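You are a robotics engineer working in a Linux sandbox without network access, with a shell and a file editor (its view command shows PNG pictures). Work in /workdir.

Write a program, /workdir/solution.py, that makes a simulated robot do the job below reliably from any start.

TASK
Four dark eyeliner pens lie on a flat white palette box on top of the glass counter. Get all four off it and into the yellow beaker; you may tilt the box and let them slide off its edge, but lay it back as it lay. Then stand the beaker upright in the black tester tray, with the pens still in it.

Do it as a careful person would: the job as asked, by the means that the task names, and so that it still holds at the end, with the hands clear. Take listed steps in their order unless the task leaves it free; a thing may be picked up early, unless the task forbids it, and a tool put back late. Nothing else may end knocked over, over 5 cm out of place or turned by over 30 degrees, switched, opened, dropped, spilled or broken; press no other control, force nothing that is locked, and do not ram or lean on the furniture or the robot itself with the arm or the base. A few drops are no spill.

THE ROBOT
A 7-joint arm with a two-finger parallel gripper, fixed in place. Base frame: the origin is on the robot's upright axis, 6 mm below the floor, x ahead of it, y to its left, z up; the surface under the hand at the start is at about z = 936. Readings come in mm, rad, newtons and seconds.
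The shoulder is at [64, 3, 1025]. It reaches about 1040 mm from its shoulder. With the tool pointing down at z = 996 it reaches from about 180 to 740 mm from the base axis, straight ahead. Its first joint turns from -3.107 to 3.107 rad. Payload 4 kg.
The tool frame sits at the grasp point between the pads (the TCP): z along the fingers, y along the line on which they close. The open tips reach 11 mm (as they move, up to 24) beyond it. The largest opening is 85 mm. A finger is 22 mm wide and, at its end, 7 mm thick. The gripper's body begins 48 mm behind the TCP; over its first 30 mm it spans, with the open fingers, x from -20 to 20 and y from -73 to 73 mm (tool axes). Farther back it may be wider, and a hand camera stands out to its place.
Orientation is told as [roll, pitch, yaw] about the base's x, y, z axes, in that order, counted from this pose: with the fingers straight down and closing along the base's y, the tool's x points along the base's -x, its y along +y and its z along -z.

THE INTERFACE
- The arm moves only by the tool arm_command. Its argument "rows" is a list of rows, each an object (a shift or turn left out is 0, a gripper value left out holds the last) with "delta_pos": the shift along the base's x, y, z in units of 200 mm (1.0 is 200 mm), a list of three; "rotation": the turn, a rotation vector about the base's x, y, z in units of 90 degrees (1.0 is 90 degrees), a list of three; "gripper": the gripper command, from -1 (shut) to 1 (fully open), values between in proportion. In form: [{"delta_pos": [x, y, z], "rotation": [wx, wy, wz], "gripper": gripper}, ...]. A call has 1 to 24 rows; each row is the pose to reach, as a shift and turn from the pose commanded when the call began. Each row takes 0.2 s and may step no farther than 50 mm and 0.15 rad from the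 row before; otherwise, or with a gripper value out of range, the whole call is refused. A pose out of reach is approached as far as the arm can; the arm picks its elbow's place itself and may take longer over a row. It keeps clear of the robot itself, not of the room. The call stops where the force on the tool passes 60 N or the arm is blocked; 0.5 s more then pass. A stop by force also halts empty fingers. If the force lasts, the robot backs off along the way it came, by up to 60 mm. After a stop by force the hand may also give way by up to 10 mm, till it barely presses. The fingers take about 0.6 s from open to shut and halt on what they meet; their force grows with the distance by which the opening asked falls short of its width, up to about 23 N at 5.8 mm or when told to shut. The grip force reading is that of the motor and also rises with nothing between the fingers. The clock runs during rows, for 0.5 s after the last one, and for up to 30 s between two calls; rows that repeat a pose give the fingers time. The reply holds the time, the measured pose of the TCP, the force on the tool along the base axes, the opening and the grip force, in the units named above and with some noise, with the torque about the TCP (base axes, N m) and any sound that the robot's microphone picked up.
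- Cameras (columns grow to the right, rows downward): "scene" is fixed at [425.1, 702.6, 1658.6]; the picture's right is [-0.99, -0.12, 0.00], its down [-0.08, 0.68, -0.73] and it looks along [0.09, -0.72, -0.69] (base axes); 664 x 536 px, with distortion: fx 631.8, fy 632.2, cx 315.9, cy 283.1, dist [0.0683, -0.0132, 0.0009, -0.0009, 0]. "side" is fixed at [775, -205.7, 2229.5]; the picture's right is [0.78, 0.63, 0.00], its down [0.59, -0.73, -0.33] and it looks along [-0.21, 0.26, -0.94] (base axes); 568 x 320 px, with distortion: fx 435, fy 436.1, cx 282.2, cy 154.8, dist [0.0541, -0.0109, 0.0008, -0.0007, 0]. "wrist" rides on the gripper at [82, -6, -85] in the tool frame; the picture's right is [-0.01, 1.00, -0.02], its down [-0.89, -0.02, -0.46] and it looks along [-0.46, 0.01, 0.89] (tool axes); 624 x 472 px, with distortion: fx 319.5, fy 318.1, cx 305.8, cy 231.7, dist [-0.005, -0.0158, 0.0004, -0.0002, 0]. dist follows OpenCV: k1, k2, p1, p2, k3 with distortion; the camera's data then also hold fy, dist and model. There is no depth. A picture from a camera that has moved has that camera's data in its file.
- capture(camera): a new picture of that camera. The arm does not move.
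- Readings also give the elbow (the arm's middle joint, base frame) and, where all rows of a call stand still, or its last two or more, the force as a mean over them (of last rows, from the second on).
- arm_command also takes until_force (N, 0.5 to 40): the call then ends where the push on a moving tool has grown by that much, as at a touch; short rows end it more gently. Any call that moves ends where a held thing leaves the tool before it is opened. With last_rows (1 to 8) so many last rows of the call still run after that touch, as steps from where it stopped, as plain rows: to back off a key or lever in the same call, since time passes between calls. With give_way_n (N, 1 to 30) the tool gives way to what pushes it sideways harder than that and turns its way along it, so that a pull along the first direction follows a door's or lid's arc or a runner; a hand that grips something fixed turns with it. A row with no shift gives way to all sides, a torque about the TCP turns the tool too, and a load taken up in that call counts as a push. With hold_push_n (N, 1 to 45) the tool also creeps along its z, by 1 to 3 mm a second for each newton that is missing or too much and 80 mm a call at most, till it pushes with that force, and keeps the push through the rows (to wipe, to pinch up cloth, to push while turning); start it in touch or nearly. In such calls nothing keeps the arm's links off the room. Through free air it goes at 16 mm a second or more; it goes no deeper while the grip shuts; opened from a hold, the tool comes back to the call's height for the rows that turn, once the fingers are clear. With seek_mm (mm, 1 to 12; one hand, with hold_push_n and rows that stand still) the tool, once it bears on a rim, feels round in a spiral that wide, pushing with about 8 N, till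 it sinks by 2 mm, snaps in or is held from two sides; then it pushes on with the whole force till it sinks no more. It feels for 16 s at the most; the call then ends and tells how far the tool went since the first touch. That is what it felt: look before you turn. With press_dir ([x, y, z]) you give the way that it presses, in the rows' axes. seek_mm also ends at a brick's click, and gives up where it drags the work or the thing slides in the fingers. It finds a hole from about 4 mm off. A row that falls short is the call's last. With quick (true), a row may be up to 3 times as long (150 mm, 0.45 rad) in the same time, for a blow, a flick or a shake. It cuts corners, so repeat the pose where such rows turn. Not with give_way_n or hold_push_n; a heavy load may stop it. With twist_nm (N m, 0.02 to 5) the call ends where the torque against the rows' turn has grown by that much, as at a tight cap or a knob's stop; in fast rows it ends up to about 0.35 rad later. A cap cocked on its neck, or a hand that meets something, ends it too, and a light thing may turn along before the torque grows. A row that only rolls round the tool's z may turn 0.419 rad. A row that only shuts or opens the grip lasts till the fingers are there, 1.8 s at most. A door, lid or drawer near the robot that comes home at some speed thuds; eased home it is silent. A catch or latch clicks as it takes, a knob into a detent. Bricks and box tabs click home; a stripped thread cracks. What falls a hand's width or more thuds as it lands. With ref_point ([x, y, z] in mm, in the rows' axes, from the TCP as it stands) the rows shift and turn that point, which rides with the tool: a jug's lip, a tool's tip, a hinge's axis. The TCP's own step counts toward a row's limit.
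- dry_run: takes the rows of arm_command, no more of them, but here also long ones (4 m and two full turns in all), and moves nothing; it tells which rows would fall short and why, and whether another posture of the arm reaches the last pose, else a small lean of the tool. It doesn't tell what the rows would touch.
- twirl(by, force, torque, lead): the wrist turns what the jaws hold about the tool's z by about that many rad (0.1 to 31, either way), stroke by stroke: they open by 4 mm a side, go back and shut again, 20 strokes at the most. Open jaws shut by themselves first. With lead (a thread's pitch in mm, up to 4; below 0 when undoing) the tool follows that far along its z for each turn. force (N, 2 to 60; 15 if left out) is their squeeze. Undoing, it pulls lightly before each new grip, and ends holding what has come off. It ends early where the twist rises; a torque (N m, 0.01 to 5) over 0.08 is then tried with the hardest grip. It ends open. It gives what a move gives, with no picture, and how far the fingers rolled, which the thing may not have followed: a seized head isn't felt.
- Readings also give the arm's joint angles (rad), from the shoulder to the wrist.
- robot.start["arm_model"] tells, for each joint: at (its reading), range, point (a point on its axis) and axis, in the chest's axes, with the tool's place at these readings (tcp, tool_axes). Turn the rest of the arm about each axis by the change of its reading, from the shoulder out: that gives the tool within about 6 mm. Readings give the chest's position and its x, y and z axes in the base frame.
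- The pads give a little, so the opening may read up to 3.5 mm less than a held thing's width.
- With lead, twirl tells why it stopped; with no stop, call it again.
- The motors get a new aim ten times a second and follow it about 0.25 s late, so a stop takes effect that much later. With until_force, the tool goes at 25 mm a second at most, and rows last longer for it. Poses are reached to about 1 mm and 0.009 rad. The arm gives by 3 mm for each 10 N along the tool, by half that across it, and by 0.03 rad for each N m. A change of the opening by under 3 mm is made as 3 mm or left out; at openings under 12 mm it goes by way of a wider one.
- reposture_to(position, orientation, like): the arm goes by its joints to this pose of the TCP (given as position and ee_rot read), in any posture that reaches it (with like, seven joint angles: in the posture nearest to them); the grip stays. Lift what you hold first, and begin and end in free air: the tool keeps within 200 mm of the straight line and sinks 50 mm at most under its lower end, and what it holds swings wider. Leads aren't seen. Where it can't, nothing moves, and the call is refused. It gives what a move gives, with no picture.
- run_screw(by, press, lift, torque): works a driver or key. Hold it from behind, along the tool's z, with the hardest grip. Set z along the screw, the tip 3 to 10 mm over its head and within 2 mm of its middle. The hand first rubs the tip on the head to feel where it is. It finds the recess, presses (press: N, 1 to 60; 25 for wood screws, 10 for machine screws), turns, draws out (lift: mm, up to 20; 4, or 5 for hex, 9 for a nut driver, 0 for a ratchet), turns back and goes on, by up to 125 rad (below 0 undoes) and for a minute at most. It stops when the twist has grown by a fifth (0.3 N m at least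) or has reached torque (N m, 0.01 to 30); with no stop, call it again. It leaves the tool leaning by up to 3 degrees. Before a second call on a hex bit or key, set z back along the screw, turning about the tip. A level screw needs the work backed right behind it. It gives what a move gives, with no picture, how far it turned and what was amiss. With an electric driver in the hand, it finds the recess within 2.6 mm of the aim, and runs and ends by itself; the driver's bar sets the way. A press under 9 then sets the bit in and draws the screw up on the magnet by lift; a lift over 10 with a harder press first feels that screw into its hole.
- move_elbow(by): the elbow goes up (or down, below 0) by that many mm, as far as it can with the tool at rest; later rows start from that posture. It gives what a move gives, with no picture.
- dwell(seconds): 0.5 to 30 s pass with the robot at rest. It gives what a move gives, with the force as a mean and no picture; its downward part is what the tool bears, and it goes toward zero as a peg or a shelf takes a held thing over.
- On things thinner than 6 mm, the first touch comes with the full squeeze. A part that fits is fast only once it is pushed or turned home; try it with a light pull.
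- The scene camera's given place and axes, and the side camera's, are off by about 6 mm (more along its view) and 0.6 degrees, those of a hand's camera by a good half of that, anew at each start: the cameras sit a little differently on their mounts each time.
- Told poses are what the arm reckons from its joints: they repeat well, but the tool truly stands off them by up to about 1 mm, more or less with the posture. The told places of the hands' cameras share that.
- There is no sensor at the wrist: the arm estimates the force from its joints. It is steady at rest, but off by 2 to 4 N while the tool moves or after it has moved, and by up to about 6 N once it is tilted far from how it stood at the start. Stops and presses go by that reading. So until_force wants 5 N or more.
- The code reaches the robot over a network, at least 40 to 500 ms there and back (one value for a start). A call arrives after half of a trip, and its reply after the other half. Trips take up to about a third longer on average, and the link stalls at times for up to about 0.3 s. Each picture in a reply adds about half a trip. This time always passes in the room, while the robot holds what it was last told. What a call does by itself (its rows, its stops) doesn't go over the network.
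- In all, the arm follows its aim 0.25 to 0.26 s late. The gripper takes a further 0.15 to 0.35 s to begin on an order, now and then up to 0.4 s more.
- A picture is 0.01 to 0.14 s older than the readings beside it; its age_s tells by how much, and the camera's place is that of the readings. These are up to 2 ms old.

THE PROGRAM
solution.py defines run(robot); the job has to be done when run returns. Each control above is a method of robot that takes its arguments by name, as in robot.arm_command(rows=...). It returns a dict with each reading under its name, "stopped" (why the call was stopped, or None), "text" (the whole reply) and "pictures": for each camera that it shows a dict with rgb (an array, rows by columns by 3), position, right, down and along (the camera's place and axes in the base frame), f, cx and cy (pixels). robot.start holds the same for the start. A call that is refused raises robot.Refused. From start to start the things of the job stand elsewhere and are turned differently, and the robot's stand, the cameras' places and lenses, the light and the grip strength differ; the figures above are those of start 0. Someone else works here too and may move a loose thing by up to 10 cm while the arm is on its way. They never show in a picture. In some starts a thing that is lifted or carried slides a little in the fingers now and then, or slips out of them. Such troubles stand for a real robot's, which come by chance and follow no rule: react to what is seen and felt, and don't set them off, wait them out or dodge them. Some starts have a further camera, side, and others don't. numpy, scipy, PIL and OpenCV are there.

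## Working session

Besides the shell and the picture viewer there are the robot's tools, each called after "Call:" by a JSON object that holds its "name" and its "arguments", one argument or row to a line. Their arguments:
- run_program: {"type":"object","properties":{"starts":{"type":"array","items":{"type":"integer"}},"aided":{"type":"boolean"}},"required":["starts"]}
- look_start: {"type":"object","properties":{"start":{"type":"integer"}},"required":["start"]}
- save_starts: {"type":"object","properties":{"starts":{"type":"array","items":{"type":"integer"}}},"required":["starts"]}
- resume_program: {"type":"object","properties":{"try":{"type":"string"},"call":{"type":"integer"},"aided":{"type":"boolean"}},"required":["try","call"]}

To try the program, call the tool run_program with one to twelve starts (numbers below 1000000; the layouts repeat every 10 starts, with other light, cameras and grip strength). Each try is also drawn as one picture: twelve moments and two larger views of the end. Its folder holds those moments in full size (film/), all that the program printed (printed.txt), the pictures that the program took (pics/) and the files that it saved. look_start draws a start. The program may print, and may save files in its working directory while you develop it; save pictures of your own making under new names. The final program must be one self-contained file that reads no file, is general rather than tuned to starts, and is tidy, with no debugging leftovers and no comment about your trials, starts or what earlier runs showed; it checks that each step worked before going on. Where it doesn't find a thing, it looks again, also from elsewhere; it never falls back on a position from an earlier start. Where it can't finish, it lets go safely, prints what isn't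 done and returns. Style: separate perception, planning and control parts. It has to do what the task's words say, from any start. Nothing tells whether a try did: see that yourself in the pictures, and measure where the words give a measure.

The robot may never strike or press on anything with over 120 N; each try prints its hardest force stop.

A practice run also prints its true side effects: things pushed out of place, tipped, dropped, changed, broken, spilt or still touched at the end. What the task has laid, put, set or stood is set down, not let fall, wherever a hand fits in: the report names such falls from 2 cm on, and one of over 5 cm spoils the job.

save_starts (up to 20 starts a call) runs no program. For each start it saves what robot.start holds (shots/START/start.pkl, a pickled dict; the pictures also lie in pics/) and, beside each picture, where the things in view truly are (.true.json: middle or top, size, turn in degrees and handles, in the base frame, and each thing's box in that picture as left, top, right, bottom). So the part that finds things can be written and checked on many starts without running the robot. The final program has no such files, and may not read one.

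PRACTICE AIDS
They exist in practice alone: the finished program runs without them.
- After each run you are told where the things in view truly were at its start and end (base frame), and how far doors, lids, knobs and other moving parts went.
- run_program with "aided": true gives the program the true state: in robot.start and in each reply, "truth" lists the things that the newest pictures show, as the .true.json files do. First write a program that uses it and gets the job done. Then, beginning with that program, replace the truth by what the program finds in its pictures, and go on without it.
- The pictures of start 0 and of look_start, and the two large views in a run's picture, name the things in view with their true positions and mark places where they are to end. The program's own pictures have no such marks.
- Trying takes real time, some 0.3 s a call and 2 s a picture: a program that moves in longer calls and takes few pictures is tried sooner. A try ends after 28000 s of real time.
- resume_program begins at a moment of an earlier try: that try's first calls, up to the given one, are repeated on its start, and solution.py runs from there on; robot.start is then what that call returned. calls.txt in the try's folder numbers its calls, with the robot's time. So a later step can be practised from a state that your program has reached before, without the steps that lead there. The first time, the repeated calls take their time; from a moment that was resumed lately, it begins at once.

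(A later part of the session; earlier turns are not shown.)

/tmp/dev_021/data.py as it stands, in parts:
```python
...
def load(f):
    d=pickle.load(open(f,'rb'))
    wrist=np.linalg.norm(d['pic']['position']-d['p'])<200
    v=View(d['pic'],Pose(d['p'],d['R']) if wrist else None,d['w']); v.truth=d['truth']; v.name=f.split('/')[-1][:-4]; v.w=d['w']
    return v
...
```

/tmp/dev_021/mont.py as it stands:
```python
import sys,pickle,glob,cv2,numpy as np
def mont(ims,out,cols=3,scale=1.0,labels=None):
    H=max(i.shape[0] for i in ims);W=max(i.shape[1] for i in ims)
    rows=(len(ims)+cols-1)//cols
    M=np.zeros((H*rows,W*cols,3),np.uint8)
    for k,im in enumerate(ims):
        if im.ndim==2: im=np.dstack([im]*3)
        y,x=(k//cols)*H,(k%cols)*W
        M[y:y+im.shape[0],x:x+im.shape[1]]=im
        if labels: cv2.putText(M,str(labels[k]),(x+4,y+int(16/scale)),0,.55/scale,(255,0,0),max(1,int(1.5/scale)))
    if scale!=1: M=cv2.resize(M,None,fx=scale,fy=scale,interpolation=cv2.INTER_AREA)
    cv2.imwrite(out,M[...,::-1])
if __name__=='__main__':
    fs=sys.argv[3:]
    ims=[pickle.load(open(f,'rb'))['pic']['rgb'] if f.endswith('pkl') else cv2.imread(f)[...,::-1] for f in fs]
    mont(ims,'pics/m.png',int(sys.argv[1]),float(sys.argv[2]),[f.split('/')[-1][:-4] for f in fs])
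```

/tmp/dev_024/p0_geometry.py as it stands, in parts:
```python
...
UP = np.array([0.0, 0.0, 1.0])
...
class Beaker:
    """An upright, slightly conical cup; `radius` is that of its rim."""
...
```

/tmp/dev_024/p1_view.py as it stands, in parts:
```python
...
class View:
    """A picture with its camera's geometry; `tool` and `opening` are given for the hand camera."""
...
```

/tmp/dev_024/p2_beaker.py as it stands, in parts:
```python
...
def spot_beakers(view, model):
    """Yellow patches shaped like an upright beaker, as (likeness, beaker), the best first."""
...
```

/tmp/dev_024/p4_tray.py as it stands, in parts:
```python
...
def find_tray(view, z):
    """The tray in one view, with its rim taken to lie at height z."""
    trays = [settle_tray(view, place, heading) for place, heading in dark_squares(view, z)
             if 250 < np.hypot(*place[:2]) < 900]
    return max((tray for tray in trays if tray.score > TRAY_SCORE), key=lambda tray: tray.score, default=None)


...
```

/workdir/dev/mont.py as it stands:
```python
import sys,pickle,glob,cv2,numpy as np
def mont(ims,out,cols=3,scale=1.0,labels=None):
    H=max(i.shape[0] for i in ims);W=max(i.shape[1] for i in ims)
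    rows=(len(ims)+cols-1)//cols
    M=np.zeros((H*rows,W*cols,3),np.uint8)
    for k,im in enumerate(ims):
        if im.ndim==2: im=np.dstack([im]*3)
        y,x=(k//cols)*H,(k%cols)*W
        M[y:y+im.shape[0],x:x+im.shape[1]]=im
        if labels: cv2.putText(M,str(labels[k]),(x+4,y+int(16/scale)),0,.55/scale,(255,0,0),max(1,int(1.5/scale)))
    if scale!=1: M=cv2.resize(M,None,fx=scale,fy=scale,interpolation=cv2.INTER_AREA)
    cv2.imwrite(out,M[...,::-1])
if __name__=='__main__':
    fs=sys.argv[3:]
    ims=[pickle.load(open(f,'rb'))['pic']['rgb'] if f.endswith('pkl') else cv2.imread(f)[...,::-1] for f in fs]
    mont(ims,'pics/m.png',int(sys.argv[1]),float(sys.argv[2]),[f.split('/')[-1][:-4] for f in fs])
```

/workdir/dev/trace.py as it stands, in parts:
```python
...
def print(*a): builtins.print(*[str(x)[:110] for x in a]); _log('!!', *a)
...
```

Call:
{"name": "run_program", "arguments": {
  "starts": [143,144,145,146,147,148,149,150,151,152]
}}

```text
start 143: the program ran to its end; ended at 335 s after 157 calls; force stops 0; side effects: none; picture: runs/024_start143/film.png
truly, at the start (base frame, mm): eyeliner middle [367.0, 155.0, 958.0], turned -133.0 degrees; staff beaker middle [681.0, 279.0, 980.0], turned 12.0 degrees; eyeliner middle [394.0, 183.0, 958.0], turned -133.0 degrees; eyeliner middle [420.0, 212.0, 957.0], turned -133.0 degrees; eyeliner middle [446.0, 240.0, 956.0], turned -133.0 degrees; tester tray top [574.0, 83.0, 937.0], turned -115.0 degrees; eyeshadow palette box middle [402.0, 201.0, 942.0], turned -133.0 degrees; black tester tray middle [574.0, 83.0, 947.0], turned -115.0 degrees; eyeshadow palette box middle [503.0, 149.0, 904.0], turned -133.0 degrees; eyeshadow palette box middle [625.0, 281.0, 903.0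], turned -133.0 degrees; price gun trigger middle [406.0, 445.0, 952.0], turned to -0.0 degrees (shut 0.0, open 16.0); emery board middle [690.0, 27.0, 934.0], turned -120.0 degrees; emery board middle [688.0, 3.0, 936.0], turned -105.0 degrees; price gun middle [383.0, 480.0, 991.0], turned -57.0 degrees; emery board middle [706.0, 13.0, 934.0], turned -122.0 degrees; emery board middle [719.0, 13.0, 938.0], turned -133.0 degrees
truly, at the end (base frame, mm): eyeliner middle [560.0, 92.0, 999.0], turned 105.0 degrees; staff beaker middle [574.0, 84.0, 984.0], turned -2.0 degrees; eyeliner middle [587.0, 98.0, 998.0], turned 100.0 degrees; eyeliner middle [583.0, 73.0, 999.0], turned 62.0 degrees; eyeliner middle [591.0, 84.0, 998.0], turned 117.0 degrees; tester tray top [574.0, 83.0, 937.0], turned -115.0 degrees; black tester tray middle [574.0, 83.0, 947.0], turned -115.0 degrees; eyeshadow palette box middle [503.0, 149.0, 904.0], turned -133.0 degrees; emery board middle [690.0, 27.0, 934.0], turned -120.0 degrees; emery board middle [688.0, 3.0, 936.0], turned -105.0 degrees; eyeshadow palette box middle [402.0, 201.0, 942.0], turned -133.0 degrees; emery board middle [706.0, 13.0, 934.0], turned -122.0 degrees; emery board middle [709.0, -3.0, 936.0], turned -108.0 degrees; emery board middle [719.0, 13.0, 938.0], turned -133.0 degrees; emery board middle [722.0, -1.0, 934.0], turned -125.0 degrees; emery board middle [726.0, -14.0, 941.0], turned -102.0 degrees
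truly, parts that move: price gun trigger turns from 0 (shut) to 16 (open) degrees: -0 at the start, -0 to -0 on the way, -0 at the end; brush drawer slides from 0 (shut) to 304 (open) mm: 0 at the start, 0 to 0 on the way, 0 at the end
Setback: the arm stopped in row 7: the held thing left the tool.
Setback: the arm stopped in row 1: the held thing left the tool.
Done: the pens are in the beaker, and the beaker stands in the tray.

start 144: the program ran to its end; ended at 400 s after 207 calls; force stops 0; side effects: none; picture: runs/024_start144/film.png
truly, at the start (base frame, mm): eyeliner middle [418.0, 116.0, 947.0], turned -141.0 degrees; staff beaker middle [748.0, 146.0, 968.0], turned 113.0 degrees; eyeliner middle [446.0, 139.0, 946.0], turned -141.0 degrees; eyeliner middle [474.0, 162.0, 946.0], turned -141.0 degrees; eyeliner middle [502.0, 185.0, 945.0], turned -141.0 degrees; tester tray top [618.0, 47.0, 927.0], turned -136.0 degrees; eyeshadow palette box middle [458.0, 153.0, 932.0], turned -141.0 degrees; eyeshadow palette box middle [549.0, 83.0, 893.0], turned -141.0 degrees; black tester tray middle [618.0, 47.0, 937.0], turned -136.0 degrees
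truly, at the end (base frame, mm): eyeliner middle [607.0, 59.0, 985.0], turned 35.0 degrees; staff beaker middle [618.0, 47.0, 972.0], turned 85.0 degrees; eyeliner middle [634.0, 53.0, 986.0], turned -117.0 degrees; eyeliner middle [623.0, 45.0, 984.0], turned 142.0 degrees; eyeliner middle [608.0, 35.0, 987.0], turned -150.0 degrees; tester tray top [618.0, 47.0, 927.0], turned -136.0 degrees; black tester tray middle [618.0, 47.0, 937.0], turned -136.0 degrees; eyeshadow palette box middle [549.0, 83.0, 893.0], turned -141.0 degrees; emery board middle [726.0, -25.0, 924.0], turned -127.0 degrees; eyeshadow palette box middle [458.0, 153.0, 932.0], turned -141.0 degrees; emery board middle [716.0, -88.0, 926.0], turned -113.0 degrees; emery board middle [736.0, -79.0, 924.0], turned -130.0 degrees; emery board middle [749.0, -82.0, 928.0], turned -141.0 degrees; emery board middle [737.0, -96.0, 926.0], turned -116.0 degrees; eyeshadow palette box middle [693.0, 197.0, 893.0], turned -141.0 degrees; emery board middle [750.0, -96.0, 924.0], turned -133.0 degrees
truly, parts that move: power switch turns from -12 (shut) to 12 (open) degrees: -12 at the start, -12 to -12 on the way, -12 at the end; shaker cup turns from 0 (shut) to 360 (open) degrees: -0 at the start, -0 to -0 on the way, -0 at the end; price gun trigger turns from 0 (shut) to 16 (open) degrees: -0 at the start, -0 to -0 on the way, -0 at the end; brush drawer slides from 0 (shut) to 304 (open) mm: 0 at the start, 0 to 0 on the way, 0 at the end
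Setback: the beaker could not be measured.
Setback: the pen is not between the fingers.
Setback: the arm stopped in row 4: the held thing left the tool.
Setback: the arm stopped in row 7: the held thing left the tool.
Setback: the tray has been moved.
Done: the pens are in the beaker, and the beaker stands in the tray.

start 145: the program ran to its end; ended at 237 s after 120 calls; force stops 0; side effects: none; picture: runs/024_start145/film.png
truly, at the start (base frame, mm): eyeliner middle [420.0, 134.0, 954.0], turned -141.0 degrees; staff beaker middle [730.0, 174.0, 979.0], turned 82.0 degrees; eyeliner middle [448.0, 157.0, 953.0], turned -141.0 degrees; eyeliner middle [477.0, 180.0, 953.0], turned -141.0 degrees; eyeliner middle [509.0, 206.0, 952.0], turned -141.0 degrees; tester tray top [606.0, 35.0, 934.0], turned -126.0 degrees; price gun middle [450.0, 496.0, 988.0], turned -7.0 degrees; eyeshadow palette box middle [458.0, 174.0, 939.0], turned -141.0 degrees; price gun trigger middle [493.0, 491.0, 949.0], turned to -0.0 degrees (shut 0.0, open 16.0)
truly, at the end (base frame, mm): eyeliner middle [606.0, 56.0, 989.0], turned 95.0 degrees; staff beaker middle [607.0, 38.0, 983.0], turned 72.0 degrees; eyeliner middle [617.0, 50.0, 990.0], turned 145.0 degrees; eyeliner middle [619.0, 20.0, 991.0], turned 111.0 degrees; eyeliner middle [613.0, 38.0, 988.0], turned 163.0 degrees; black tester tray middle [606.0, 35.0, 943.0], turned -126.0 degrees; eyeshadow palette box middle [552.0, 105.0, 901.0], turned -141.0 degrees; emery board middle [687.0, -36.0, 931.0], turned 47.0 degrees; eyeshadow palette box middle [458.0, 174.0, 939.0], turned -141.0 degrees; emery board middle [717.0, -46.0, 931.0], turned -125.0 degrees; emery board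 middle [715.0, -66.0, 933.0], turned -113.0 degrees; emery board middle [735.0, -75.0, 933.0], turned -116.0 degrees; emery board middle [747.0, -61.0, 935.0], turned -141.0 degrees; emery board middle [748.0, -75.0, 931.0], turned -133.0 degrees; emery board middle [751.0, -89.0, 938.0], turned -110.0 degrees; emery board middle [752.0, -89.0, 933.0], turned -118.0 degrees
truly, parts that move: price gun trigger turns from 0 (shut) to 16 (open) degrees: -0 at the start, -0 to -0 on the way, -0 at the end; brush drawer slides from 0 (shut) to 304 (open) mm: 0 at the start, 0 to 0 on the way, 0 at the end
Done: the pens are in the beaker, and the beaker stands in the tray.

start 146: the program ran to its end; ended at 288 s after 136 calls; force stops 0; side effects: none; picture: runs/024_start146/film.png
truly, at the start (base frame, mm): eyeliner middle [375.0, 187.0, 953.0], turned -132.0 degrees; staff beaker middle [632.0, 305.0, 976.0], turned 37.0 degrees; eyeliner middle [401.0, 216.0, 953.0], turned -132.0 degrees; eyeliner middle [426.0, 245.0, 952.0], turned -132.0 degrees; eyeliner middle [452.0, 274.0, 952.0], turned -132.0 degrees; tester tray top [582.0, 158.0, 932.0], turned -127.0 degrees; price gun trigger middle [360.0, 486.0, 947.0], turned to -0.0 degrees (shut 0.0, open 16.0); price gun middle [368.0, 528.0, 986.0], turned -101.0 degrees; eyeshadow palette box middle [409.0, 234.0, 937.0], turned -132.0 degrees; brush drawer middle [221.0, 470.0, 797.0], slid to 0.0 (shut 0.0, open 304.0); separated polish bottle middle [238.0, 693.0, 967.0], turned -42.0 degrees
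truly, at the end (base frame, mm): eyeliner middle [578.0, 180.0, 994.0], turned 102.0 degrees; staff beaker middle [582.0, 158.0, 980.0], turned 27.0 degrees; eyeliner middle [601.0, 149.0, 994.0], turned 111.0 degrees; eyeliner middle [591.0, 177.0, 995.0], turned 137.0 degrees; eyeliner middle [591.0, 163.0, 992.0], turned 128.0 degrees; black tester tray middle [582.0, 158.0, 942.0], turned -127.0 degrees; eyeshadow palette box middle [510.0, 185.0, 899.0], turned -132.0 degrees; emery board middle [675.0, 58.0, 929.0], turned -107.0 degrees; eyeshadow palette box middle [409.0, 234.0, 937.0], turned -132.0 degrees; emery board middle [702.0, 82.0, 929.0], turned -107.0 degrees; emery board middle [698.0, 44.0, 931.0], turned -104.0 degrees; emery board middle [729.0, 54.0, 934.0], turned -131.0 degrees; emery board middle [719.0, 38.0, 931.0], turned -106.0 degrees; emery board middle [732.0, 40.0, 929.0], turned -124.0 degrees; emery board middle [737.0, 27.0, 936.0], turned -101.0 degrees; emery board middle [748.0, 43.0, 934.0], turned -134.0 degrees
truly, parts that move: price gun trigger turns from 0 (shut) to 16 (open) degrees: -0 at the start, -0 to -0 on the way, -0 at the end; brush drawer slides from 0 (shut) to 304 (open) mm: 0 at the start, 0 to 0 on the way, 0 at the end
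Setback: the arm stopped in row 4: the held thing left the tool.
Done: the pens are in the beaker, and the beaker stands in the tray.

start 147: the program ran to its end; ended at 243 s after 120 calls; force stops 0; side effects: none; picture: runs/024_start147/film.png
truly, at the start (base frame, mm): eyeliner middle [397.0, 126.0, 958.0], turned -137.0 degrees; staff beaker middle [659.0, 226.0, 978.0], turned 28.0 degrees; eyeliner middle [422.0, 149.0, 957.0], turned -137.0 degrees; eyeliner middle [448.0, 172.0, 957.0], turned -137.0 degrees; eyeliner middle [473.0, 196.0, 956.0], turned -137.0 degrees; tester tray top [586.0, 41.0, 938.0], turned -133.0 degrees; eyeshadow palette box middle [435.0, 161.0, 943.0], turned -137.0 degrees; eyeshadow palette box middle [537.0, 93.0, 906.0], turned -137.0 degrees; black tester tray middle [586.0, 41.0, 948.0], turned -133.0 degrees; price gun trigger middle [469.0, 396.0, 953.0], turned to -0.0 degrees (shut 0.0, open 16.0); price gun middle [444.0, 431.0, 992.0], turned -54.0 degrees
truly, at the end (base frame, mm): eyeliner middle [585.0, 59.0, 999.0], turned 71.0 degrees; staff beaker middle [586.0, 40.0, 982.0], turned 13.0 degrees; eyeliner middle [599.0, 59.0, 999.0], turned 98.0 degrees; eyeliner middle [602.0, 28.0, 998.0], turned 102.0 degrees; eyeliner middle [593.0, 42.0, 995.0], turned 98.0 degrees; tester tray top [586.0, 41.0, 938.0], turned -133.0 degrees; black tester tray middle [586.0, 41.0, 948.0], turned -133.0 degrees; eyeshadow palette box middle [537.0, 93.0, 906.0], turned -137.0 degrees; eyeshadow palette box middle [435.0, 161.0, 943.0], turned -138.0 degrees; emery board middle [714.0, -43.0, 935.0], turned -124.0 degrees; emery board middle [710.0, -68.0, 938.0], turned -110.0 degrees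; emery board middle [729.0, -59.0, 935.0], turned -127.0 degrees; emery board middle [731.0, -75.0, 938.0], turned -112.0 degrees; emery board middle [743.0, -60.0, 940.0], turned -137.0 degrees; emery board middle [744.0, -74.0, 935.0], turned -130.0 degrees; emery board middle [748.0, -88.0, 943.0], turned -107.0 degrees
truly, parts that move: price gun trigger turns from 0 (shut) to 16 (open) degrees: -0 at the start, -0 to -0 on the way, -0 at the end; brush drawer slides from 0 (shut) to 304 (open) mm: 0 at the start, 0 to 0 on the way, 0 at the end
Done: the pens are in the beaker, and the beaker stands in the tray.

start 148: the program ran to its end; ended at 255 s after 134 calls; force stops 0; side effects: none; picture: runs/024_start148/film.png
truly, at the start (base frame, mm): eyeliner middle [445.0, 194.0, 961.0], turned -138.0 degrees; staff beaker middle [759.0, 277.0, 988.0], turned 57.0 degrees; eyeliner middle [471.0, 218.0, 961.0], turned -138.0 degrees; eyeliner middle [497.0, 242.0, 960.0], turned -138.0 degrees; eyeliner middle [524.0, 266.0, 960.0], turned -138.0 degrees; tester tray top [656.0, 87.0, 942.0], turned -109.0 degrees; eyeshadow palette box middle [484.0, 231.0, 947.0], turned -138.0 degrees
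truly, at the end (base frame, mm): eyeliner middle [671.0, 91.0, 1003.0], turned 98.0 degrees; staff beaker middle [656.0, 88.0, 992.0], turned 40.0 degrees; eyeliner middle [663.0, 102.0, 1002.0], turned 99.0 degrees; eyeliner middle [658.0, 65.0, 1004.0], turned 99.0 degrees; eyeliner middle [663.0, 80.0, 1002.0], turned 104.0 degrees; black tester tray middle [656.0, 87.0, 952.0], turned -109.0 degrees; eyeshadow palette box middle [584.0, 164.0, 908.0], turned -138.0 degrees; emery board middle [760.0, 27.0, 939.0], turned -125.0 degrees; emery board middle [756.0, 1.0, 941.0], turned -110.0 degrees; emery board middle [774.0, 11.0, 939.0], turned -127.0 degrees; eyeshadow palette box middle [484.0, 231.0, 947.0], turned -138.0 degrees; emery board middle [776.0, -6.0, 941.0], turned -113.0 degrees; emery board middle [788.0, 9.0, 943.0], turned -138.0 degrees; emery board middle [789.0, -5.0, 939.0], turned -130.0 degrees; emery board middle [794.0, -20.0, 946.0], turned -107.0 degrees; emery board middle [794.0, -19.0, 941.0], turned -115.0 degrees
truly, parts that move: price gun trigger turns from 0 (shut) to 16 (open) degrees: -0 at the start, -0 to -0 on the way, -0 at the end; brush drawer slides from 0 (shut) to 304 (open) mm: 0 at the start, 0 to 0 on the way, 0 at the end
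Setback: the arm stopped in row 4: the held thing left the tool.
Done: the pens are in the beaker, and the beaker stands in the tray.

start 149: the program ran to its end; ended at 274 s after 138 calls; force stops 0; side effects: none; picture: runs/024_start149/film.png
truly, at the start (base frame, mm): eyeliner middle [463.0, 142.0, 949.0], turned -137.0 degrees; staff beaker middle [815.0, 227.0, 969.0], turned 65.0 degrees; eyeliner middle [491.0, 168.0, 948.0], turned -137.0 degrees; eyeliner middle [519.0, 195.0, 948.0], turned -137.0 degrees; eyeliner middle [547.0, 221.0, 947.0], turned -137.0 degrees; tester tray top [682.0, 67.0, 928.0], turned -104.0 degrees
truly, at the end (base frame, mm): eyeliner middle [672.0, 64.0, 990.0], turned 111.0 degrees; staff beaker middle [683.0, 68.0, 972.0], turned 62.0 degrees; eyeliner middle [681.0, 53.0, 988.0], turned 80.0 degrees; eyeliner middle [689.0, 73.0, 986.0], turned 124.0 degrees; eyeliner middle [671.0, 82.0, 988.0], turned 127.0 degrees; black tester tray middle [682.0, 67.0, 938.0], turned -104.0 degrees; eyeshadow palette box middle [597.0, 127.0, 895.0], turned -137.0 degrees; emery board middle [777.0, -6.0, 925.0], turned -123.0 degrees; emery board middle [773.0, -31.0, 927.0], turned -109.0 degrees; eyeshadow palette box middle [501.0, 186.0, 933.0], turned -137.0 degrees; emery board middle [791.0, -22.0, 925.0], turned -126.0 degrees; emery board middle [805.0, -23.0, 929.0], turned -136.0 degrees; emery board middle [794.0, -38.0, 927.0], turned -111.0 degrees; emery board middle [807.0, -37.0, 925.0], turned -129.0 degrees; emery board middle [811.0, -51.0, 932.0], turned -106.0 degrees; emery board middle [824.0, -35.0, 929.0], turned -139.0 degrees
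truly, parts that move: price gun trigger turns from 0 (shut) to 16 (open) degrees: -0 at the start, -0 to -0 on the way, -0 at the end; brush drawer slides from 0 (shut) to 304 (open) mm: 0 at the start, 0 to 0 on the way, 0 at the end
Setback: the arm stopped in row 7: the held thing left the tool.
Done: the pens are in the beaker, and the beaker stands in the tray.

start 150: the program ran to its end; ended at 237 s after 121 calls; force stops 0; side effects: none; picture: runs/024_start150/film.png
truly, at the start (base frame, mm): eyeliner middle [424.0, 133.0, 959.0], turned -142.0 degrees; staff beaker middle [714.0, 255.0, 983.0], turned -30.0 degrees; eyeliner middle [451.0, 154.0, 959.0], turned -142.0 degrees; eyeliner middle [477.0, 175.0, 958.0], turned -142.0 degrees; eyeliner middle [504.0, 196.0, 958.0], turned -142.0 degrees; tester tray top [609.0, 19.0, 940.0], turned -128.0 degrees; black tester tray middle [609.0, 19.0, 950.0], turned -128.0 degrees; eyeshadow palette box middle [465.0, 164.0, 945.0], turned -142.0 degrees; nail sticker sheet middle [688.0, -186.0, 937.0], its own corners [[684.0, -149.0, 937.0], [653.0, -177.0, 937.0], [693.0, -222.0, 937.0], [724.0, -194.0, 937.0]], 100% lying open
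truly, at the end (base frame, mm): eyeliner middle [606.0, 3.0, 1002.0], turned 100.0 degrees; staff beaker middle [611.0, 21.0, 986.0], turned -48.0 degrees; eyeliner middle [615.0, 27.0, 996.0], turned 115.0 degrees; eyeliner middle [625.0, 16.0, 999.0], turned 156.0 degrees; eyeliner middle [617.0, 41.0, 1000.0], turned 107.0 degrees; tester tray top [609.0, 19.0, 940.0], turned -128.0 degrees; black tester tray middle [609.0, 19.0, 950.0], turned -128.0 degrees; eyeshadow palette box middle [563.0, 88.0, 907.0], turned -142.0 degrees; emery board middle [718.0, -51.0, 938.0], turned -135.0 degrees; eyeshadow palette box middle [465.0, 164.0, 945.0], turned -142.0 degrees; emery board middle [725.0, -84.0, 940.0], turned -114.0 degrees; emery board middle [748.0, -62.0, 938.0], turned -138.0 degrees; emery board middle [744.0, -93.0, 940.0], turned -116.0 degrees; emery board middle [757.0, -80.0, 942.0], turned -141.0 degrees; emery board middle [758.0, -94.0, 938.0], turned -134.0 degrees; emery board middle [760.0, -108.0, 944.0], turned -111.0 degrees
truly, parts that move: price gun trigger turns from 0 (shut) to 16 (open) degrees: -0 at the start, -0 to -0 on the way, -0 at the end; brush drawer slides from 0 (shut) to 304 (open) mm: 0 at the start, 0 to 0 on the way, 0 at the end
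Done: the pens are in the beaker, and the beaker stands in the tray.

start 151: the program ran to its end; ended at 219 s after 120 calls; force stops 0; side effects: none; picture: runs/024_start151/film.png
truly, at the start (base frame, mm): eyeliner middle [450.0, 137.0, 949.0], turned -139.0 degrees; staff beaker middle [700.0, 325.0, 973.0], turned 165.0 degrees; eyeliner middle [477.0, 160.0, 948.0], turned -139.0 degrees; eyeliner middle [504.0, 184.0, 948.0], turned -139.0 degrees; eyeliner middle [531.0, 207.0, 947.0], turned -139.0 degrees; tester tray top [651.0, 27.0, 929.0], turned -133.0 degrees; eyeshadow palette box middle [490.0, 172.0, 934.0], turned -139.0 degrees
truly, at the end (base frame, mm): eyeliner middle [656.0, 48.0, 990.0], turned 74.0 degrees; staff beaker middle [652.0, 26.0, 976.0], turned 141.0 degrees; eyeliner middle [657.0, 16.0, 991.0], turned 110.0 degrees; eyeliner middle [655.0, 33.0, 986.0], turned 125.0 degrees; eyeliner middle [668.0, 25.0, 990.0], turned 110.0 degrees; tester tray top [651.0, 27.0, 929.0], turned -133.0 degrees; black tester tray middle [651.0, 27.0, 939.0], turned -133.0 degrees; eyeshadow palette box middle [588.0, 104.0, 895.0], turned -139.0 degrees; emery board middle [760.0, -38.0, 926.0], turned -126.0 degrees; emery board middle [755.0, -64.0, 928.0], turned -112.0 degrees; eyeshadow palette box middle [490.0, 172.0, 934.0], turned -139.0 degrees; emery board middle [774.0, -55.0, 926.0], turned -129.0 degrees; emery board middle [776.0, -71.0, 928.0], turned -114.0 degrees; emery board middle [788.0, -56.0, 930.0], turned -139.0 degrees; emery board middle [789.0, -70.0, 926.0], turned -132.0 degrees; emery board middle [793.0, -86.0, 932.0], turned -109.0 degrees
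truly, parts that move: price gun trigger turns from 0 (shut) to 16 (open) degrees: -0 at the start, -0 to -0 on the way, -0 at the end; brush drawer slides from 0 (shut) to 304 (open) mm: 0 at the start, 0 to 0 on the way, 0 at the end
Done: the pens are in the beaker, and the beaker stands in the tray.

start 152: the program ran to its end; ended at 246 s after 121 calls; force stops 0; side effects: none; picture: runs/024_start152/film.png
truly, at the start (base frame, mm): eyeliner middle [394.0, 262.0, 947.0], turned -128.0 degrees; staff beaker middle [662.0, 408.0, 970.0], turned -71.0 degrees; eyeliner middle [417.0, 290.0, 946.0], turned -128.0 degrees; eyeliner middle [439.0, 319.0, 946.0], turned -128.0 degrees; eyeliner middle [461.0, 347.0, 945.0], turned -128.0 degrees; tester tray top [591.0, 207.0, 927.0], turned -117.0 degrees; eyeshadow palette box middle [423.0, 308.0, 932.0], turned -128.0 degrees; black tester tray middle [591.0, 207.0, 936.0], turned -117.0 degrees; eyeshadow palette box middle [531.0, 261.0, 894.0], turned -128.0 degrees
truly, at the end (base frame, mm): eyeliner middle [595.0, 225.0, 983.0], turned 127.0 degrees; staff beaker middle [590.0, 208.0, 974.0], turned -83.0 degrees; eyeliner middle [610.0, 200.0, 984.0], turned 121.0 degrees; eyeliner middle [600.0, 213.0, 982.0], turned 129.0 degrees; eyeliner middle [589.0, 197.0, 980.0], turned -144.0 degrees; tester tray top [591.0, 207.0, 927.0], turned -117.0 degrees; black tester tray middle [591.0, 207.0, 936.0], turned -117.0 degrees; eyeshadow palette box middle [531.0, 261.0, 894.0], turned -128.0 degrees; emery board middle [716.0, 150.0, 924.0], turned -117.0 degrees; eyeshadow palette box middle [423.0, 308.0, 932.0], turned -128.0 degrees; emery board middle [728.0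, 128.0, 927.0], turned -101.0 degrees; emery board middle [745.0, 141.0, 924.0], turned -118.0 degrees; emery board middle [749.0, 125.0, 927.0], turned -103.0 degrees; emery board middle [759.0, 142.0, 929.0], turned -128.0 degrees; emery board middle [762.0, 128.0, 924.0], turned -120.0 degrees; emery board middle [769.0, 114.0, 931.0], turned -98.0 degrees
truly, parts that move: price gun trigger turns from 0 (shut) to 16 (open) degrees: -0 at the start, -0 to -0 on the way, -0 at the end; brush drawer slides from 0 (shut) to 304 (open) mm: 0 at the start, 0 to 0 on the way, 0 at the end
Done: the pens are in the beaker, and the beaker stands in the tray.
```

View /workdir/runs/024_start144/film.png

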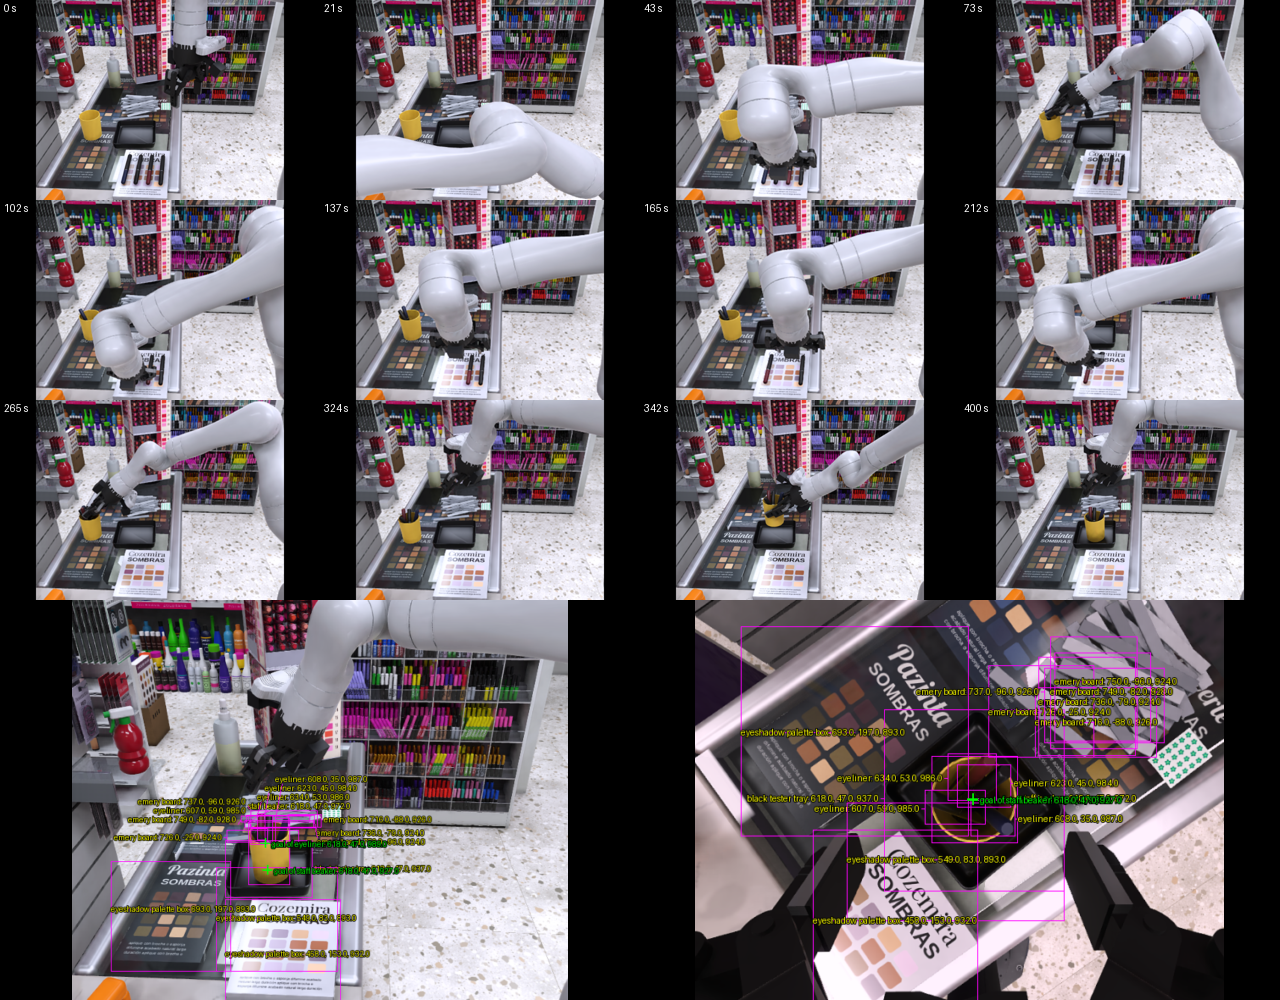

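```bash
cd /workdir && ls runs/024_start144 runs/024_start144/pics | tr '\n' ' ' | cut -c1-3000; echo; head -30 runs/024_start144/calls.txt | cut -c1-200; cat dev/base.py; cat dev/t_round.py | head -30; cat runs/024_start144/pics/$(ls runs/024_start144/pics | grep json | sed -n 8p)
```

```text
runs/024_start144: calls.txt film film.png pics printed.txt solution.py  runs/024_start144/pics: 000_scene.json 000_scene.png 000_side.json 000_side.png 000_wrist.json 000_wrist.png 001_scene.json 001_scene.png 002_side.json 002_side.png 005_wrist.json 005_wrist.png 007_wrist.json 007_wrist.png 010_wrist.json 010_wrist.png 012_wrist.json 012_wrist.png 013_scene.json 013_scene.png 014_side.json 014_side.png 016_wrist.json 016_wrist.png 019_wrist.json 019_wrist.png 021_wrist.json 021_wrist.png 024_wrist.json 024_wrist.png 027_wrist.json 027_wrist.png 030_wrist.json 030_wrist.png 040_wrist.json 040_wrist.png 044_wrist.json 044_wrist.png 051_wrist.json 051_wrist.png 054_wrist.json 054_wrist.png 057_wrist.json 057_wrist.png 067_wrist.json 067_wrist.png 071_wrist.json 071_wrist.png 077_wrist.json 077_wrist.png 079_wrist.json 079_wrist.png 083_wrist.json 083_wrist.png 094_wrist.json 094_wrist.png 096_wrist.json 096_wrist.png 100_wrist.json 100_wrist.png 108_wrist.json 108_wrist.png 112_wrist.json 112_wrist.png 118_wrist.json 118_wrist.png 120_wrist.json 120_wrist.png 123_wrist.json 123_wrist.png 134_wrist.json 134_wrist.png 136_wrist.json 136_wrist.png 139_wrist.json 139_wrist.png 142_wrist.json 142_wrist.png 150_wrist.json 150_wrist.png 154_wrist.json 154_wrist.png 160_wrist.json 160_wrist.png 163_wrist.json 163_wrist.png 165_wrist.json 165_wrist.png 167_wrist.json 167_wrist.png 168_scene.json 168_scene.png 169_side.json 169_side.png 172_wrist.json 172_wrist.png 174_wrist.json 174_wrist.png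 181_wrist.json 181_wrist.png 183_wrist.json 183_wrist.png 185_wrist.json 185_wrist.png 187_wrist.json 187_wrist.png 189_wrist.json 189_wrist.png 191_scene.json 191_scene.png 192_side.json 192_side.png 195_wrist.json 195_wrist.png 197_wrist.json 197_wrist.png 200_wrist.json 200_wrist.png 203_scene.json 203_scene.png 204_side.json 204_side.png 214_wrist.json 214_wrist.png 216_wrist.json 216_wrist.png 217_scene.json 217_scene.png 218_side.json 218_side.png 221_wrist.json 221_wrist.png 223_wrist.json 223_wrist.png 226_wrist.json 226_wrist.png 228_scene.json 228_scene.png 229_side.json 229_side.png 231_wrist.json 231_wrist.png 238_wrist.json 238_wrist.png 240_wrist.json 240_wrist.png 

1 0.1 s capture
2 0.4 s capture
3 9.2 s reposture_to
4 9.4 s capture
5 12.0 s arm_command
6 12.2 s capture
7 16.7 s arm_command
8 16.9 s capture
9 19.5 s arm_command
10 19.7 s capture
11 20.9 s capture
12 21.2 s capture
13 24.6 s reposture_to
14 24.7 s capture
15 27.5 s arm_command
16 27.7 s capture
17 32.5 s arm_command
18 32.7 s capture
19 35.3 s arm_command
20 35.5 s capture
21 42.9 s arm_command
22 43.1 s capture
23 46.4 s arm_command
24 47.7 s arm_command
25 47.9 s capture
26 51.0 s arm_command
27 55.0 s arm_command
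28 56.1 s arm_command
29 58.0 s arm_command
30 59.5 s arm_command
import numpy as np, pickle
from scipy.spatial.transform import Rotation as Rot
D=np.radians
UP=np.array([0,0,1.])
np.set_printoptions(precision=2,suppress=True,linewidth=200)
class Kin:
    def __init__(s, start):
        m=start['arm_model']
        s.at=np.array(m['at']); s.rng=np.array(m['range']); s.pt=np.array(m['point']); s.ax=np.array(m['axis'])
        s.ax/=np.linalg.norm(s.ax,axis=1)[:,None]
        s.tcp=np.array(m['tcp']); s.R=np.array(m['tool_axes']).T
        s.o=np.array(start['chest position']); s.C=np.array(start['chest axes']).T
    def fk(s,q):
        R=s.C.copy(); t=s.o.copy(); P=[];A=[]
        for i in range(7):
            P.append(R@s.pt[i]+t); A.append(R@s.ax[i])
            Ri=Rot.from_rotvec(s.ax[i]*(q[i]-s.at[i])).as_matrix()
            t=t+R@(s.pt[i]-Ri@s.pt[i]); R=R@Ri
        return R@s.tcp+t, R@s.R, np.array(P), np.array(A)
    def ik(s,p,R,q0,fix3=True):
        q=np.array(q0,float)
        for it in range(200):
            pp,RR,P,A=s.fk(q)
            e=np.r_[(p-pp)/300,Rot.from_matrix(R@RR.T).as_rotvec()]
            if np.linalg.norm(e)<1e-4: return q,True
            J=np.vstack([np.cross(A,pp-P).T/300,A.T])
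            if fix3: J[:,2]=0
            dq=J.T@np.linalg.solve(J@J.T+1e-3*np.eye(6),e)
            q+=dq*min(1,0.3/np.abs(dq).max())
        return q,False
def hv(a): return np.array([np.cos(a),np.sin(a),0])
def frame(heading,tilt):
    h=hv(heading)
    z=np.sin(tilt)*h-np.cos(tilt)*UP; x=np.cos(tilt)*h+np.sin(tilt)*UP
    return np.c_[x,np.cross(z,x),z]
R0=np.diag([-1.,1,-1])

class Quit(Exception): pass
class Arm:
    def __init__(s,robot):
        s.r=robot; s.K=Kin(robot.start); s.g=1.0; s.calls=0; s.n=0; s.hook=None; s.take(robot.start)
    def take(s,r,tag=None):
        s.calls+=1
        s.last=r; s.p=np.array(r['position']); s.R=Rot.from_euler('xyz',r['ee_rot']).as_matrix()@R0
        s.q=np.array(r['joint angles']); s.w=r['gripper_width']
        if tag: print(tag,'t',r['t'],s.p,'q',s.q,'F',r['contact_force'],'w',s.w,r['gripper_force'],(r['stopped'] or '')[:90],{k:v for k,v in r.items() if k not in s.r.start and k[:6] not in('joints','stoppe','mean f')})
        if s.hook: s.hook(r)
        if s.calls>160 or r['t']>420: raise Quit('budget')
        return r
    def move(s,p=None,R=None,v=200,w=0.7,width=None,tag='mv',**kw):
        p=s.p if p is None else np.array(p,float); R=s.R if R is None else R
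        if p[2]<935 or not 200<np.hypot(*p[:2])<1000: raise Quit(f'bad target {p}')
        if width is not None: s.g=float(np.clip(width/42.5-1,-1,1))
        for _ in range(3):
            d=p-s.p; rv=Rot.from_matrix(R@s.R.T).as_rotvec()
            n=max(1,int(np.ceil(max(np.linalg.norm(d)/(v*.2),np.linalg.norm(rv)/(w*.2)))))
            rows=[dict(delta_pos=list(d*k/n/200),rotation=list(rv*k/n/(np.pi/2)),gripper=s.g) for k in range(1,min(n,24)+1)]
            r=s.take(s.r.arm_command(rows=rows,**kw),tag)
            if n<=24 or r['stopped']: break
        return r
    def grip(s,width,n=2):
        s.g=float(np.clip(width/42.5-1,-1,1))
        return s.take(s.r.arm_command(rows=[dict(gripper=s.g)]*n),'grip')
    def repost(s,p,R,seed):
        q,ok=s.K.ik(np.array(p),R,seed)
        return s.take(s.r.reposture_to(position=list(map(float,p)),orientation=list(Rot.from_matrix(R@R0.T).as_euler('xyz')),like=list(q)),'repost')
    def cap(s,cam,tag):
        r=s.r.capture(camera=cam)
        pic=r['pictures'][cam]
        pickle.dump(dict(pic=pic,truth=r.get('truth'),p=s.p,R=s.R,w=s.w),open(f'c{s.n:02d}_{tag}.pkl','wb')); s.n+=1
        if s.hook: s.hook(r)
        return r
exec(open('/workdir/dev/data.py').read())
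EXTRA=()
s=pickle.load(open('shots/0/start.pkl','rb')); K=Kinematics(s)
def scene_of(r):
    V=loadrun(r,'survey'); e=estimate_mounting_error(V); [v.correct(e) for v in V]
    b=fit_beaker(V,guess_beaker(V,Beaker(930*UP)),True); sc=Scene(b.foot[2],b)
    sc.clutter=find_clutter(V+startviews(r),b); sc.tray=next(t for t in (find_tray(v,b.foot[2]+28) for v in V) if t)
    sc.first=[p for p in find_pens(V[0],b.foot[2]+18,sc.tray) if p.score>.6]
    return sc,Planner(K,V[0])
rng=np.random.default_rng(1)
if __name__=='__main__':
  res=[]
  for r in sorted(glob.glob('runs/007_*')):
    sc,P=scene_of(r); b=sc.beaker; n=0
    while n<20:
        c=b.foot+rng.uniform(40,140)*level(heading_of(-b.foot)+rng.uniform(-1.7,1.7))+6*UP; u=level(rng.uniform(0,6.3))*57
        pen=Pen(np.array([c-u,c+u])); pts=np.linspace(*pen.ends,20)
        if b.distance(pts).min()<0 or sc.tray.wall_distance(pts).min()<6 or sc.clutter_clearance(pts+25*UP)<0: continue
        n+=1; row=[]
        for EXTRA in (0,):
            ch=P.choose_pen(sc,[pen])
            if ch is None: row+=[-99,-99,0]; continue
            g=ch[1]; h=g.pose.to_base(hand_points(g.opening)); row+=[b.distance(h).min(),sc.clearance(h),g.inset]
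        res.append(row+[b.distance(pts).min()])
    EXTRA=(); sc.pens=sc.first
    print(r,[(g.end,g.inset,g.opening,round(np.linalg.norm(g.pose.swing)/DEG),round(sc.clearance(g.pose.to_base(hand_points(30))))) for g in (P.choose_pen(sc,[p])[1] for p in sc.first)])
  res=np.array(res); print(len(res)); print(res[res[:,1]<0]); print([(o,(res[:,2]==o).sum()) for o in (0,14,28,45,75,98)])
{"position": [465.1, 563.1, 1275.8], "right": [0.9447, 0.3278, -0.012], "down": [0.2947, -0.8643, -0.4077], "along": [-0.144, 0.3816, -0.9131], "f": 331.1, "cx": 325.5, "cy": 234.5, "fy": 330.7, "dist": [0.0202, -0.0031, 0.0003, 0.0013, 0], "model": "radial", "age_s": 0.039}
```

```bash
cd /workdir && cat dev/data.py; cat > /tmp/a.py <<'E'
exec(open('/workdir/dev/data.py').read())
import json
from PIL import Image
def pv(f):
    d=json.load(open(f[:-4]+'.json')); d['rgb']=np.array(Image.open(f).convert('RGB')); return View(d)
r='runs/024_start144/pics/'
for f in ('000_scene','000_side','001_scene','002_side','013_scene','014_side'):
    v=pv(r+f+'.png'); print(f,v.position,[(round(l,2),b.foot) for l,b in spot_beakers(v,Beaker(936*UP))])
for f in ('191_scene','192_side','203_scene','204_side','217_scene','218_side','228_scene','229_side'):
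    v=pv(r+f+'.png'); print(f,find_tray(v,951))
E
python3 /tmp/a.py; cd runs/024_start144/pics; python3 /workdir/dev/mont.py 3 0.8 $PWD/001_scene.png $PWD/002_side.png $PWD/012_wrist.png $PWD/191_scene.png $PWD/203_scene.png $PWD/204_side.png; ls -la /workdir/pics/m.png
```

```text
import pickle,glob,sys,time,json
for _f in sorted(glob.glob('/workdir/dev/p[0-9]*.py')): exec(compile(open(_f).read(),_f,'exec'))
sys.path.insert(0,'/workdir/dev')
from mont import mont
np.set_printoptions(precision=1,suppress=True,linewidth=200)
def load(f):
    d=pickle.load(open(f,'rb'))
    wrist=np.linalg.norm(d['pic']['position']-d['p'])<200
    v=View(d['pic'],Pose(d['p'],d['R']) if wrist else None,d['w']); v.truth=d['truth']; v.name=f.split('/')[-1][:-4]; v.w=d['w']
    return v
def loadrun(r,pat='*'):
    return [v for v in map(load,sorted(glob.glob(f'{r}/c??_{pat}.pkl'))) if v.tool is not None]
def tr(v,name): return [t for t in v.truth if t['name']==name]
import os
_cal=pickle.load(open('/workdir/dev/cal.pkl','rb')) if os.path.exists('/workdir/dev/cal.pkl') else {}
def calrun(r,pat='*'): return [v.correct(_cal[r]) for v in loadrun(r,pat)]
def startviews(r):
    out=[]
    for cam in ('scene','side','wrist'):
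        f=f'{r}/pics/000_{cam}'
        if not os.path.exists(f+'.json'): continue
        pic=json.load(open(f+'.json')); pic['rgb']=cv2.imread(f+'.png')[...,::-1]
        tool=None
        if cam=='wrist':
            R=np.diag([-1.,1,-1]); tool=Pose(np.array(pic['position'])-R@[80,0,-82],R)
        v=View(pic,tool); v.name=cam; out.append(v)
    return out
def tpen(t):
    u=level((t['yaw']+90)*DEG)*t['size'][2]/2
    return Pen(np.array([t['centre']-u,t['centre']+u]))
def ttray(V):
    t=[t for v in V for t in tr(v,'black tester tray')][0]
    return Tray(at_height(t['centre'],t['foot_top_z'][1]),t['yaw']*DEG,np.array(t['size'][:2])/2)
000_scene [  15.4  537.2 1548.3] [(np.float64(0.86), array([717.8, 155.9, 936. ])), (np.float64(0.82), array([717.8, 156.3, 936. ])), (np.float64(0.77), array([718.4, 156.2, 936. ]))]
000_side [ 662.9  211.4 1884.1] [(np.float64(0.9), array([458.4, 781.1, 936. ])), (np.float64(0.9), array([461.6, 785.9, 936. ])), (np.float64(0.89), array([459.6, 784.2, 936. ])), (np.float64(0.85), array([753.2, 150.2, 936. ]))]
001_scene [  15.4  537.2 1548.3] [(np.float64(0.85), array([717.5, 156.1, 936. ])), (np.float64(0.82), array([717.8, 156.1, 936. ])), (np.float64(0.76), array([718.5, 156.1, 936. ]))]
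002_side [ 662.9  211.4 1884.1] [(np.float64(0.9), array([458.4, 781.3, 936. ])), (np.float64(0.9), array([461.6, 785.9, 936. ])), (np.float64(0.89), array([459.7, 784. , 936. ])), (np.float64(0.85), array([753. , 150.2, 936. ]))]
013_scene [  15.4  537.2 1548.3] [(np.float64(0.84), array([718.8, 155. , 936. ])), (np.float64(0.8), array([718.8, 155. , 936. ])), (np.float64(0.76), array([719.7, 154.8, 936. ]))]
014_side [ 662.9  211.4 1884.1] [(np.float64(0.86), array([753.2, 150.3, 936. ])), (np.float64(0.75), array([462.1, 770.6, 936. ])), (np.float64(0.67), array([468.3, 767.9, 936. ]))]
191_scene Tray(rim=array([600. ,  55.7, 951. ]), heading=np.float64(0.7650404345648193), half_sizes=array([72.4, 77.8]), score=0.7415856719017029)
192_side Tray(rim=array([625.9,  50.5, 951. ]), heading=np.float64(0.7667706040963775), half_sizes=array([72.1, 68.7]), score=0.6408814191818237)
203_scene None
204_side None
217_scene Tray(rim=array([600.1,  55.6, 951. ]), heading=np.float64(0.764188963772666), half_sizes=array([72.3, 77.9]), score=0.7375910878181458)
218_side Tray(rim=array([625.8,  50.9, 951. ]), heading=np.float64(0.7668711325730504), half_sizes=array([71.9, 68.8]), score=0.6360154747962952)
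228_scene None
229_side None
-rw-r--r-- 1 agent agent 1002199 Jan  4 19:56 /workdir/pics/m.png
```

View /workdir/pics/m.png

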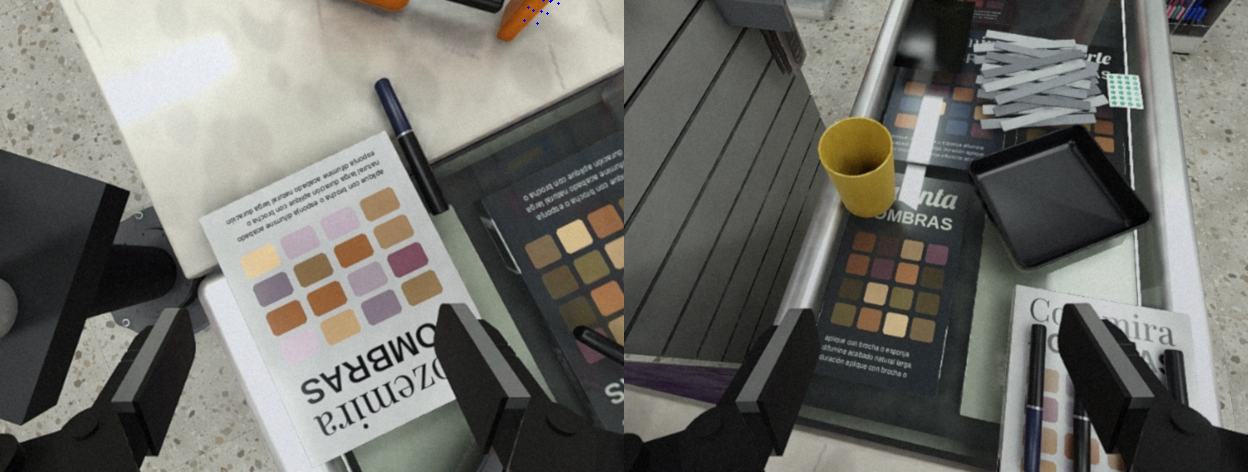

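```bash
cd /workdir; P=runs/024_start144/pics; python3 dev/mont.py 3 0.8 $P/001_scene.png $P/002_side.png $P/012_wrist.png $P/191_scene.png $P/203_scene.png $P/204_side.png $P/167_wrist.png $P/172_wrist.png $P/174_wrist.png; ls -la pics/m.png; cat >> /tmp/a.py <<'E'
for z in range(948,957):
  print(z,[find_tray(pv(r+f+'.png'),z) for f in ('203_scene','204_side')])
E
python3 /tmp/a.py | tail -9
```

```text
-rw-r--r-- 1 agent agent 3023498 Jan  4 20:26 pics/m.png
948 [Tray(rim=array([587. ,  69.2, 948. ]), heading=np.float64(0.7467768473511741), half_sizes=array([71.5, 65.1]), score=0.6965417265892029), None]
949 [Tray(rim=array([586.4,  71.1, 949. ]), heading=np.float64(0.7698416245676712), half_sizes=array([72.3, 65. ]), score=0.681326150894165), None]
950 [Tray(rim=array([585.5,  71.8, 950. ]), heading=np.float64(0.7693664056990518), half_sizes=array([72.3, 64.9]), score=0.6809764504432678), None]
951 [None, None]
952 [None, Tray(rim=array([681.2, 204.8, 952. ]), heading=np.float64(0.6996878096517188), half_sizes=array([79.3, 68. ]), score=0.5986009836196899)]
953 [None, Tray(rim=array([681.2, 204.8, 953. ]), heading=np.float64(0.7005241448262941), half_sizes=array([79.3, 67.9]), score=0.5987019538879395)]
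954 [None, Tray(rim=array([681.2, 204.8, 954. ]), heading=np.float64(0.6998982013614233), half_sizes=array([79.3, 67.8]), score=0.599896252155304)]
955 [Tray(rim=array([ 464. , -412.1,  955. ]), heading=np.float64(0.5940210234584804), half_sizes=array([79.7, 70. ]), score=0.612845778465271), Tray(rim=array([681.1, 204.8, 955. ]), heading=np.float64(0.6997895901491283), half_sizes=array([79.2, 67.7]), score=0.599221408367157)]
956 [Tray(rim=array([ 463.1, -410.3,  956. ]), heading=np.float64(0.5934668891167079), half_sizes=array([79.7, 70.2]), score=0.6137890815734863), Tray(rim=array([681.2, 204.8, 956. ]), heading=np.float64(0.7001832022666925), half_sizes=array([79. , 67.7]), score=0.5997583866119385)]
```

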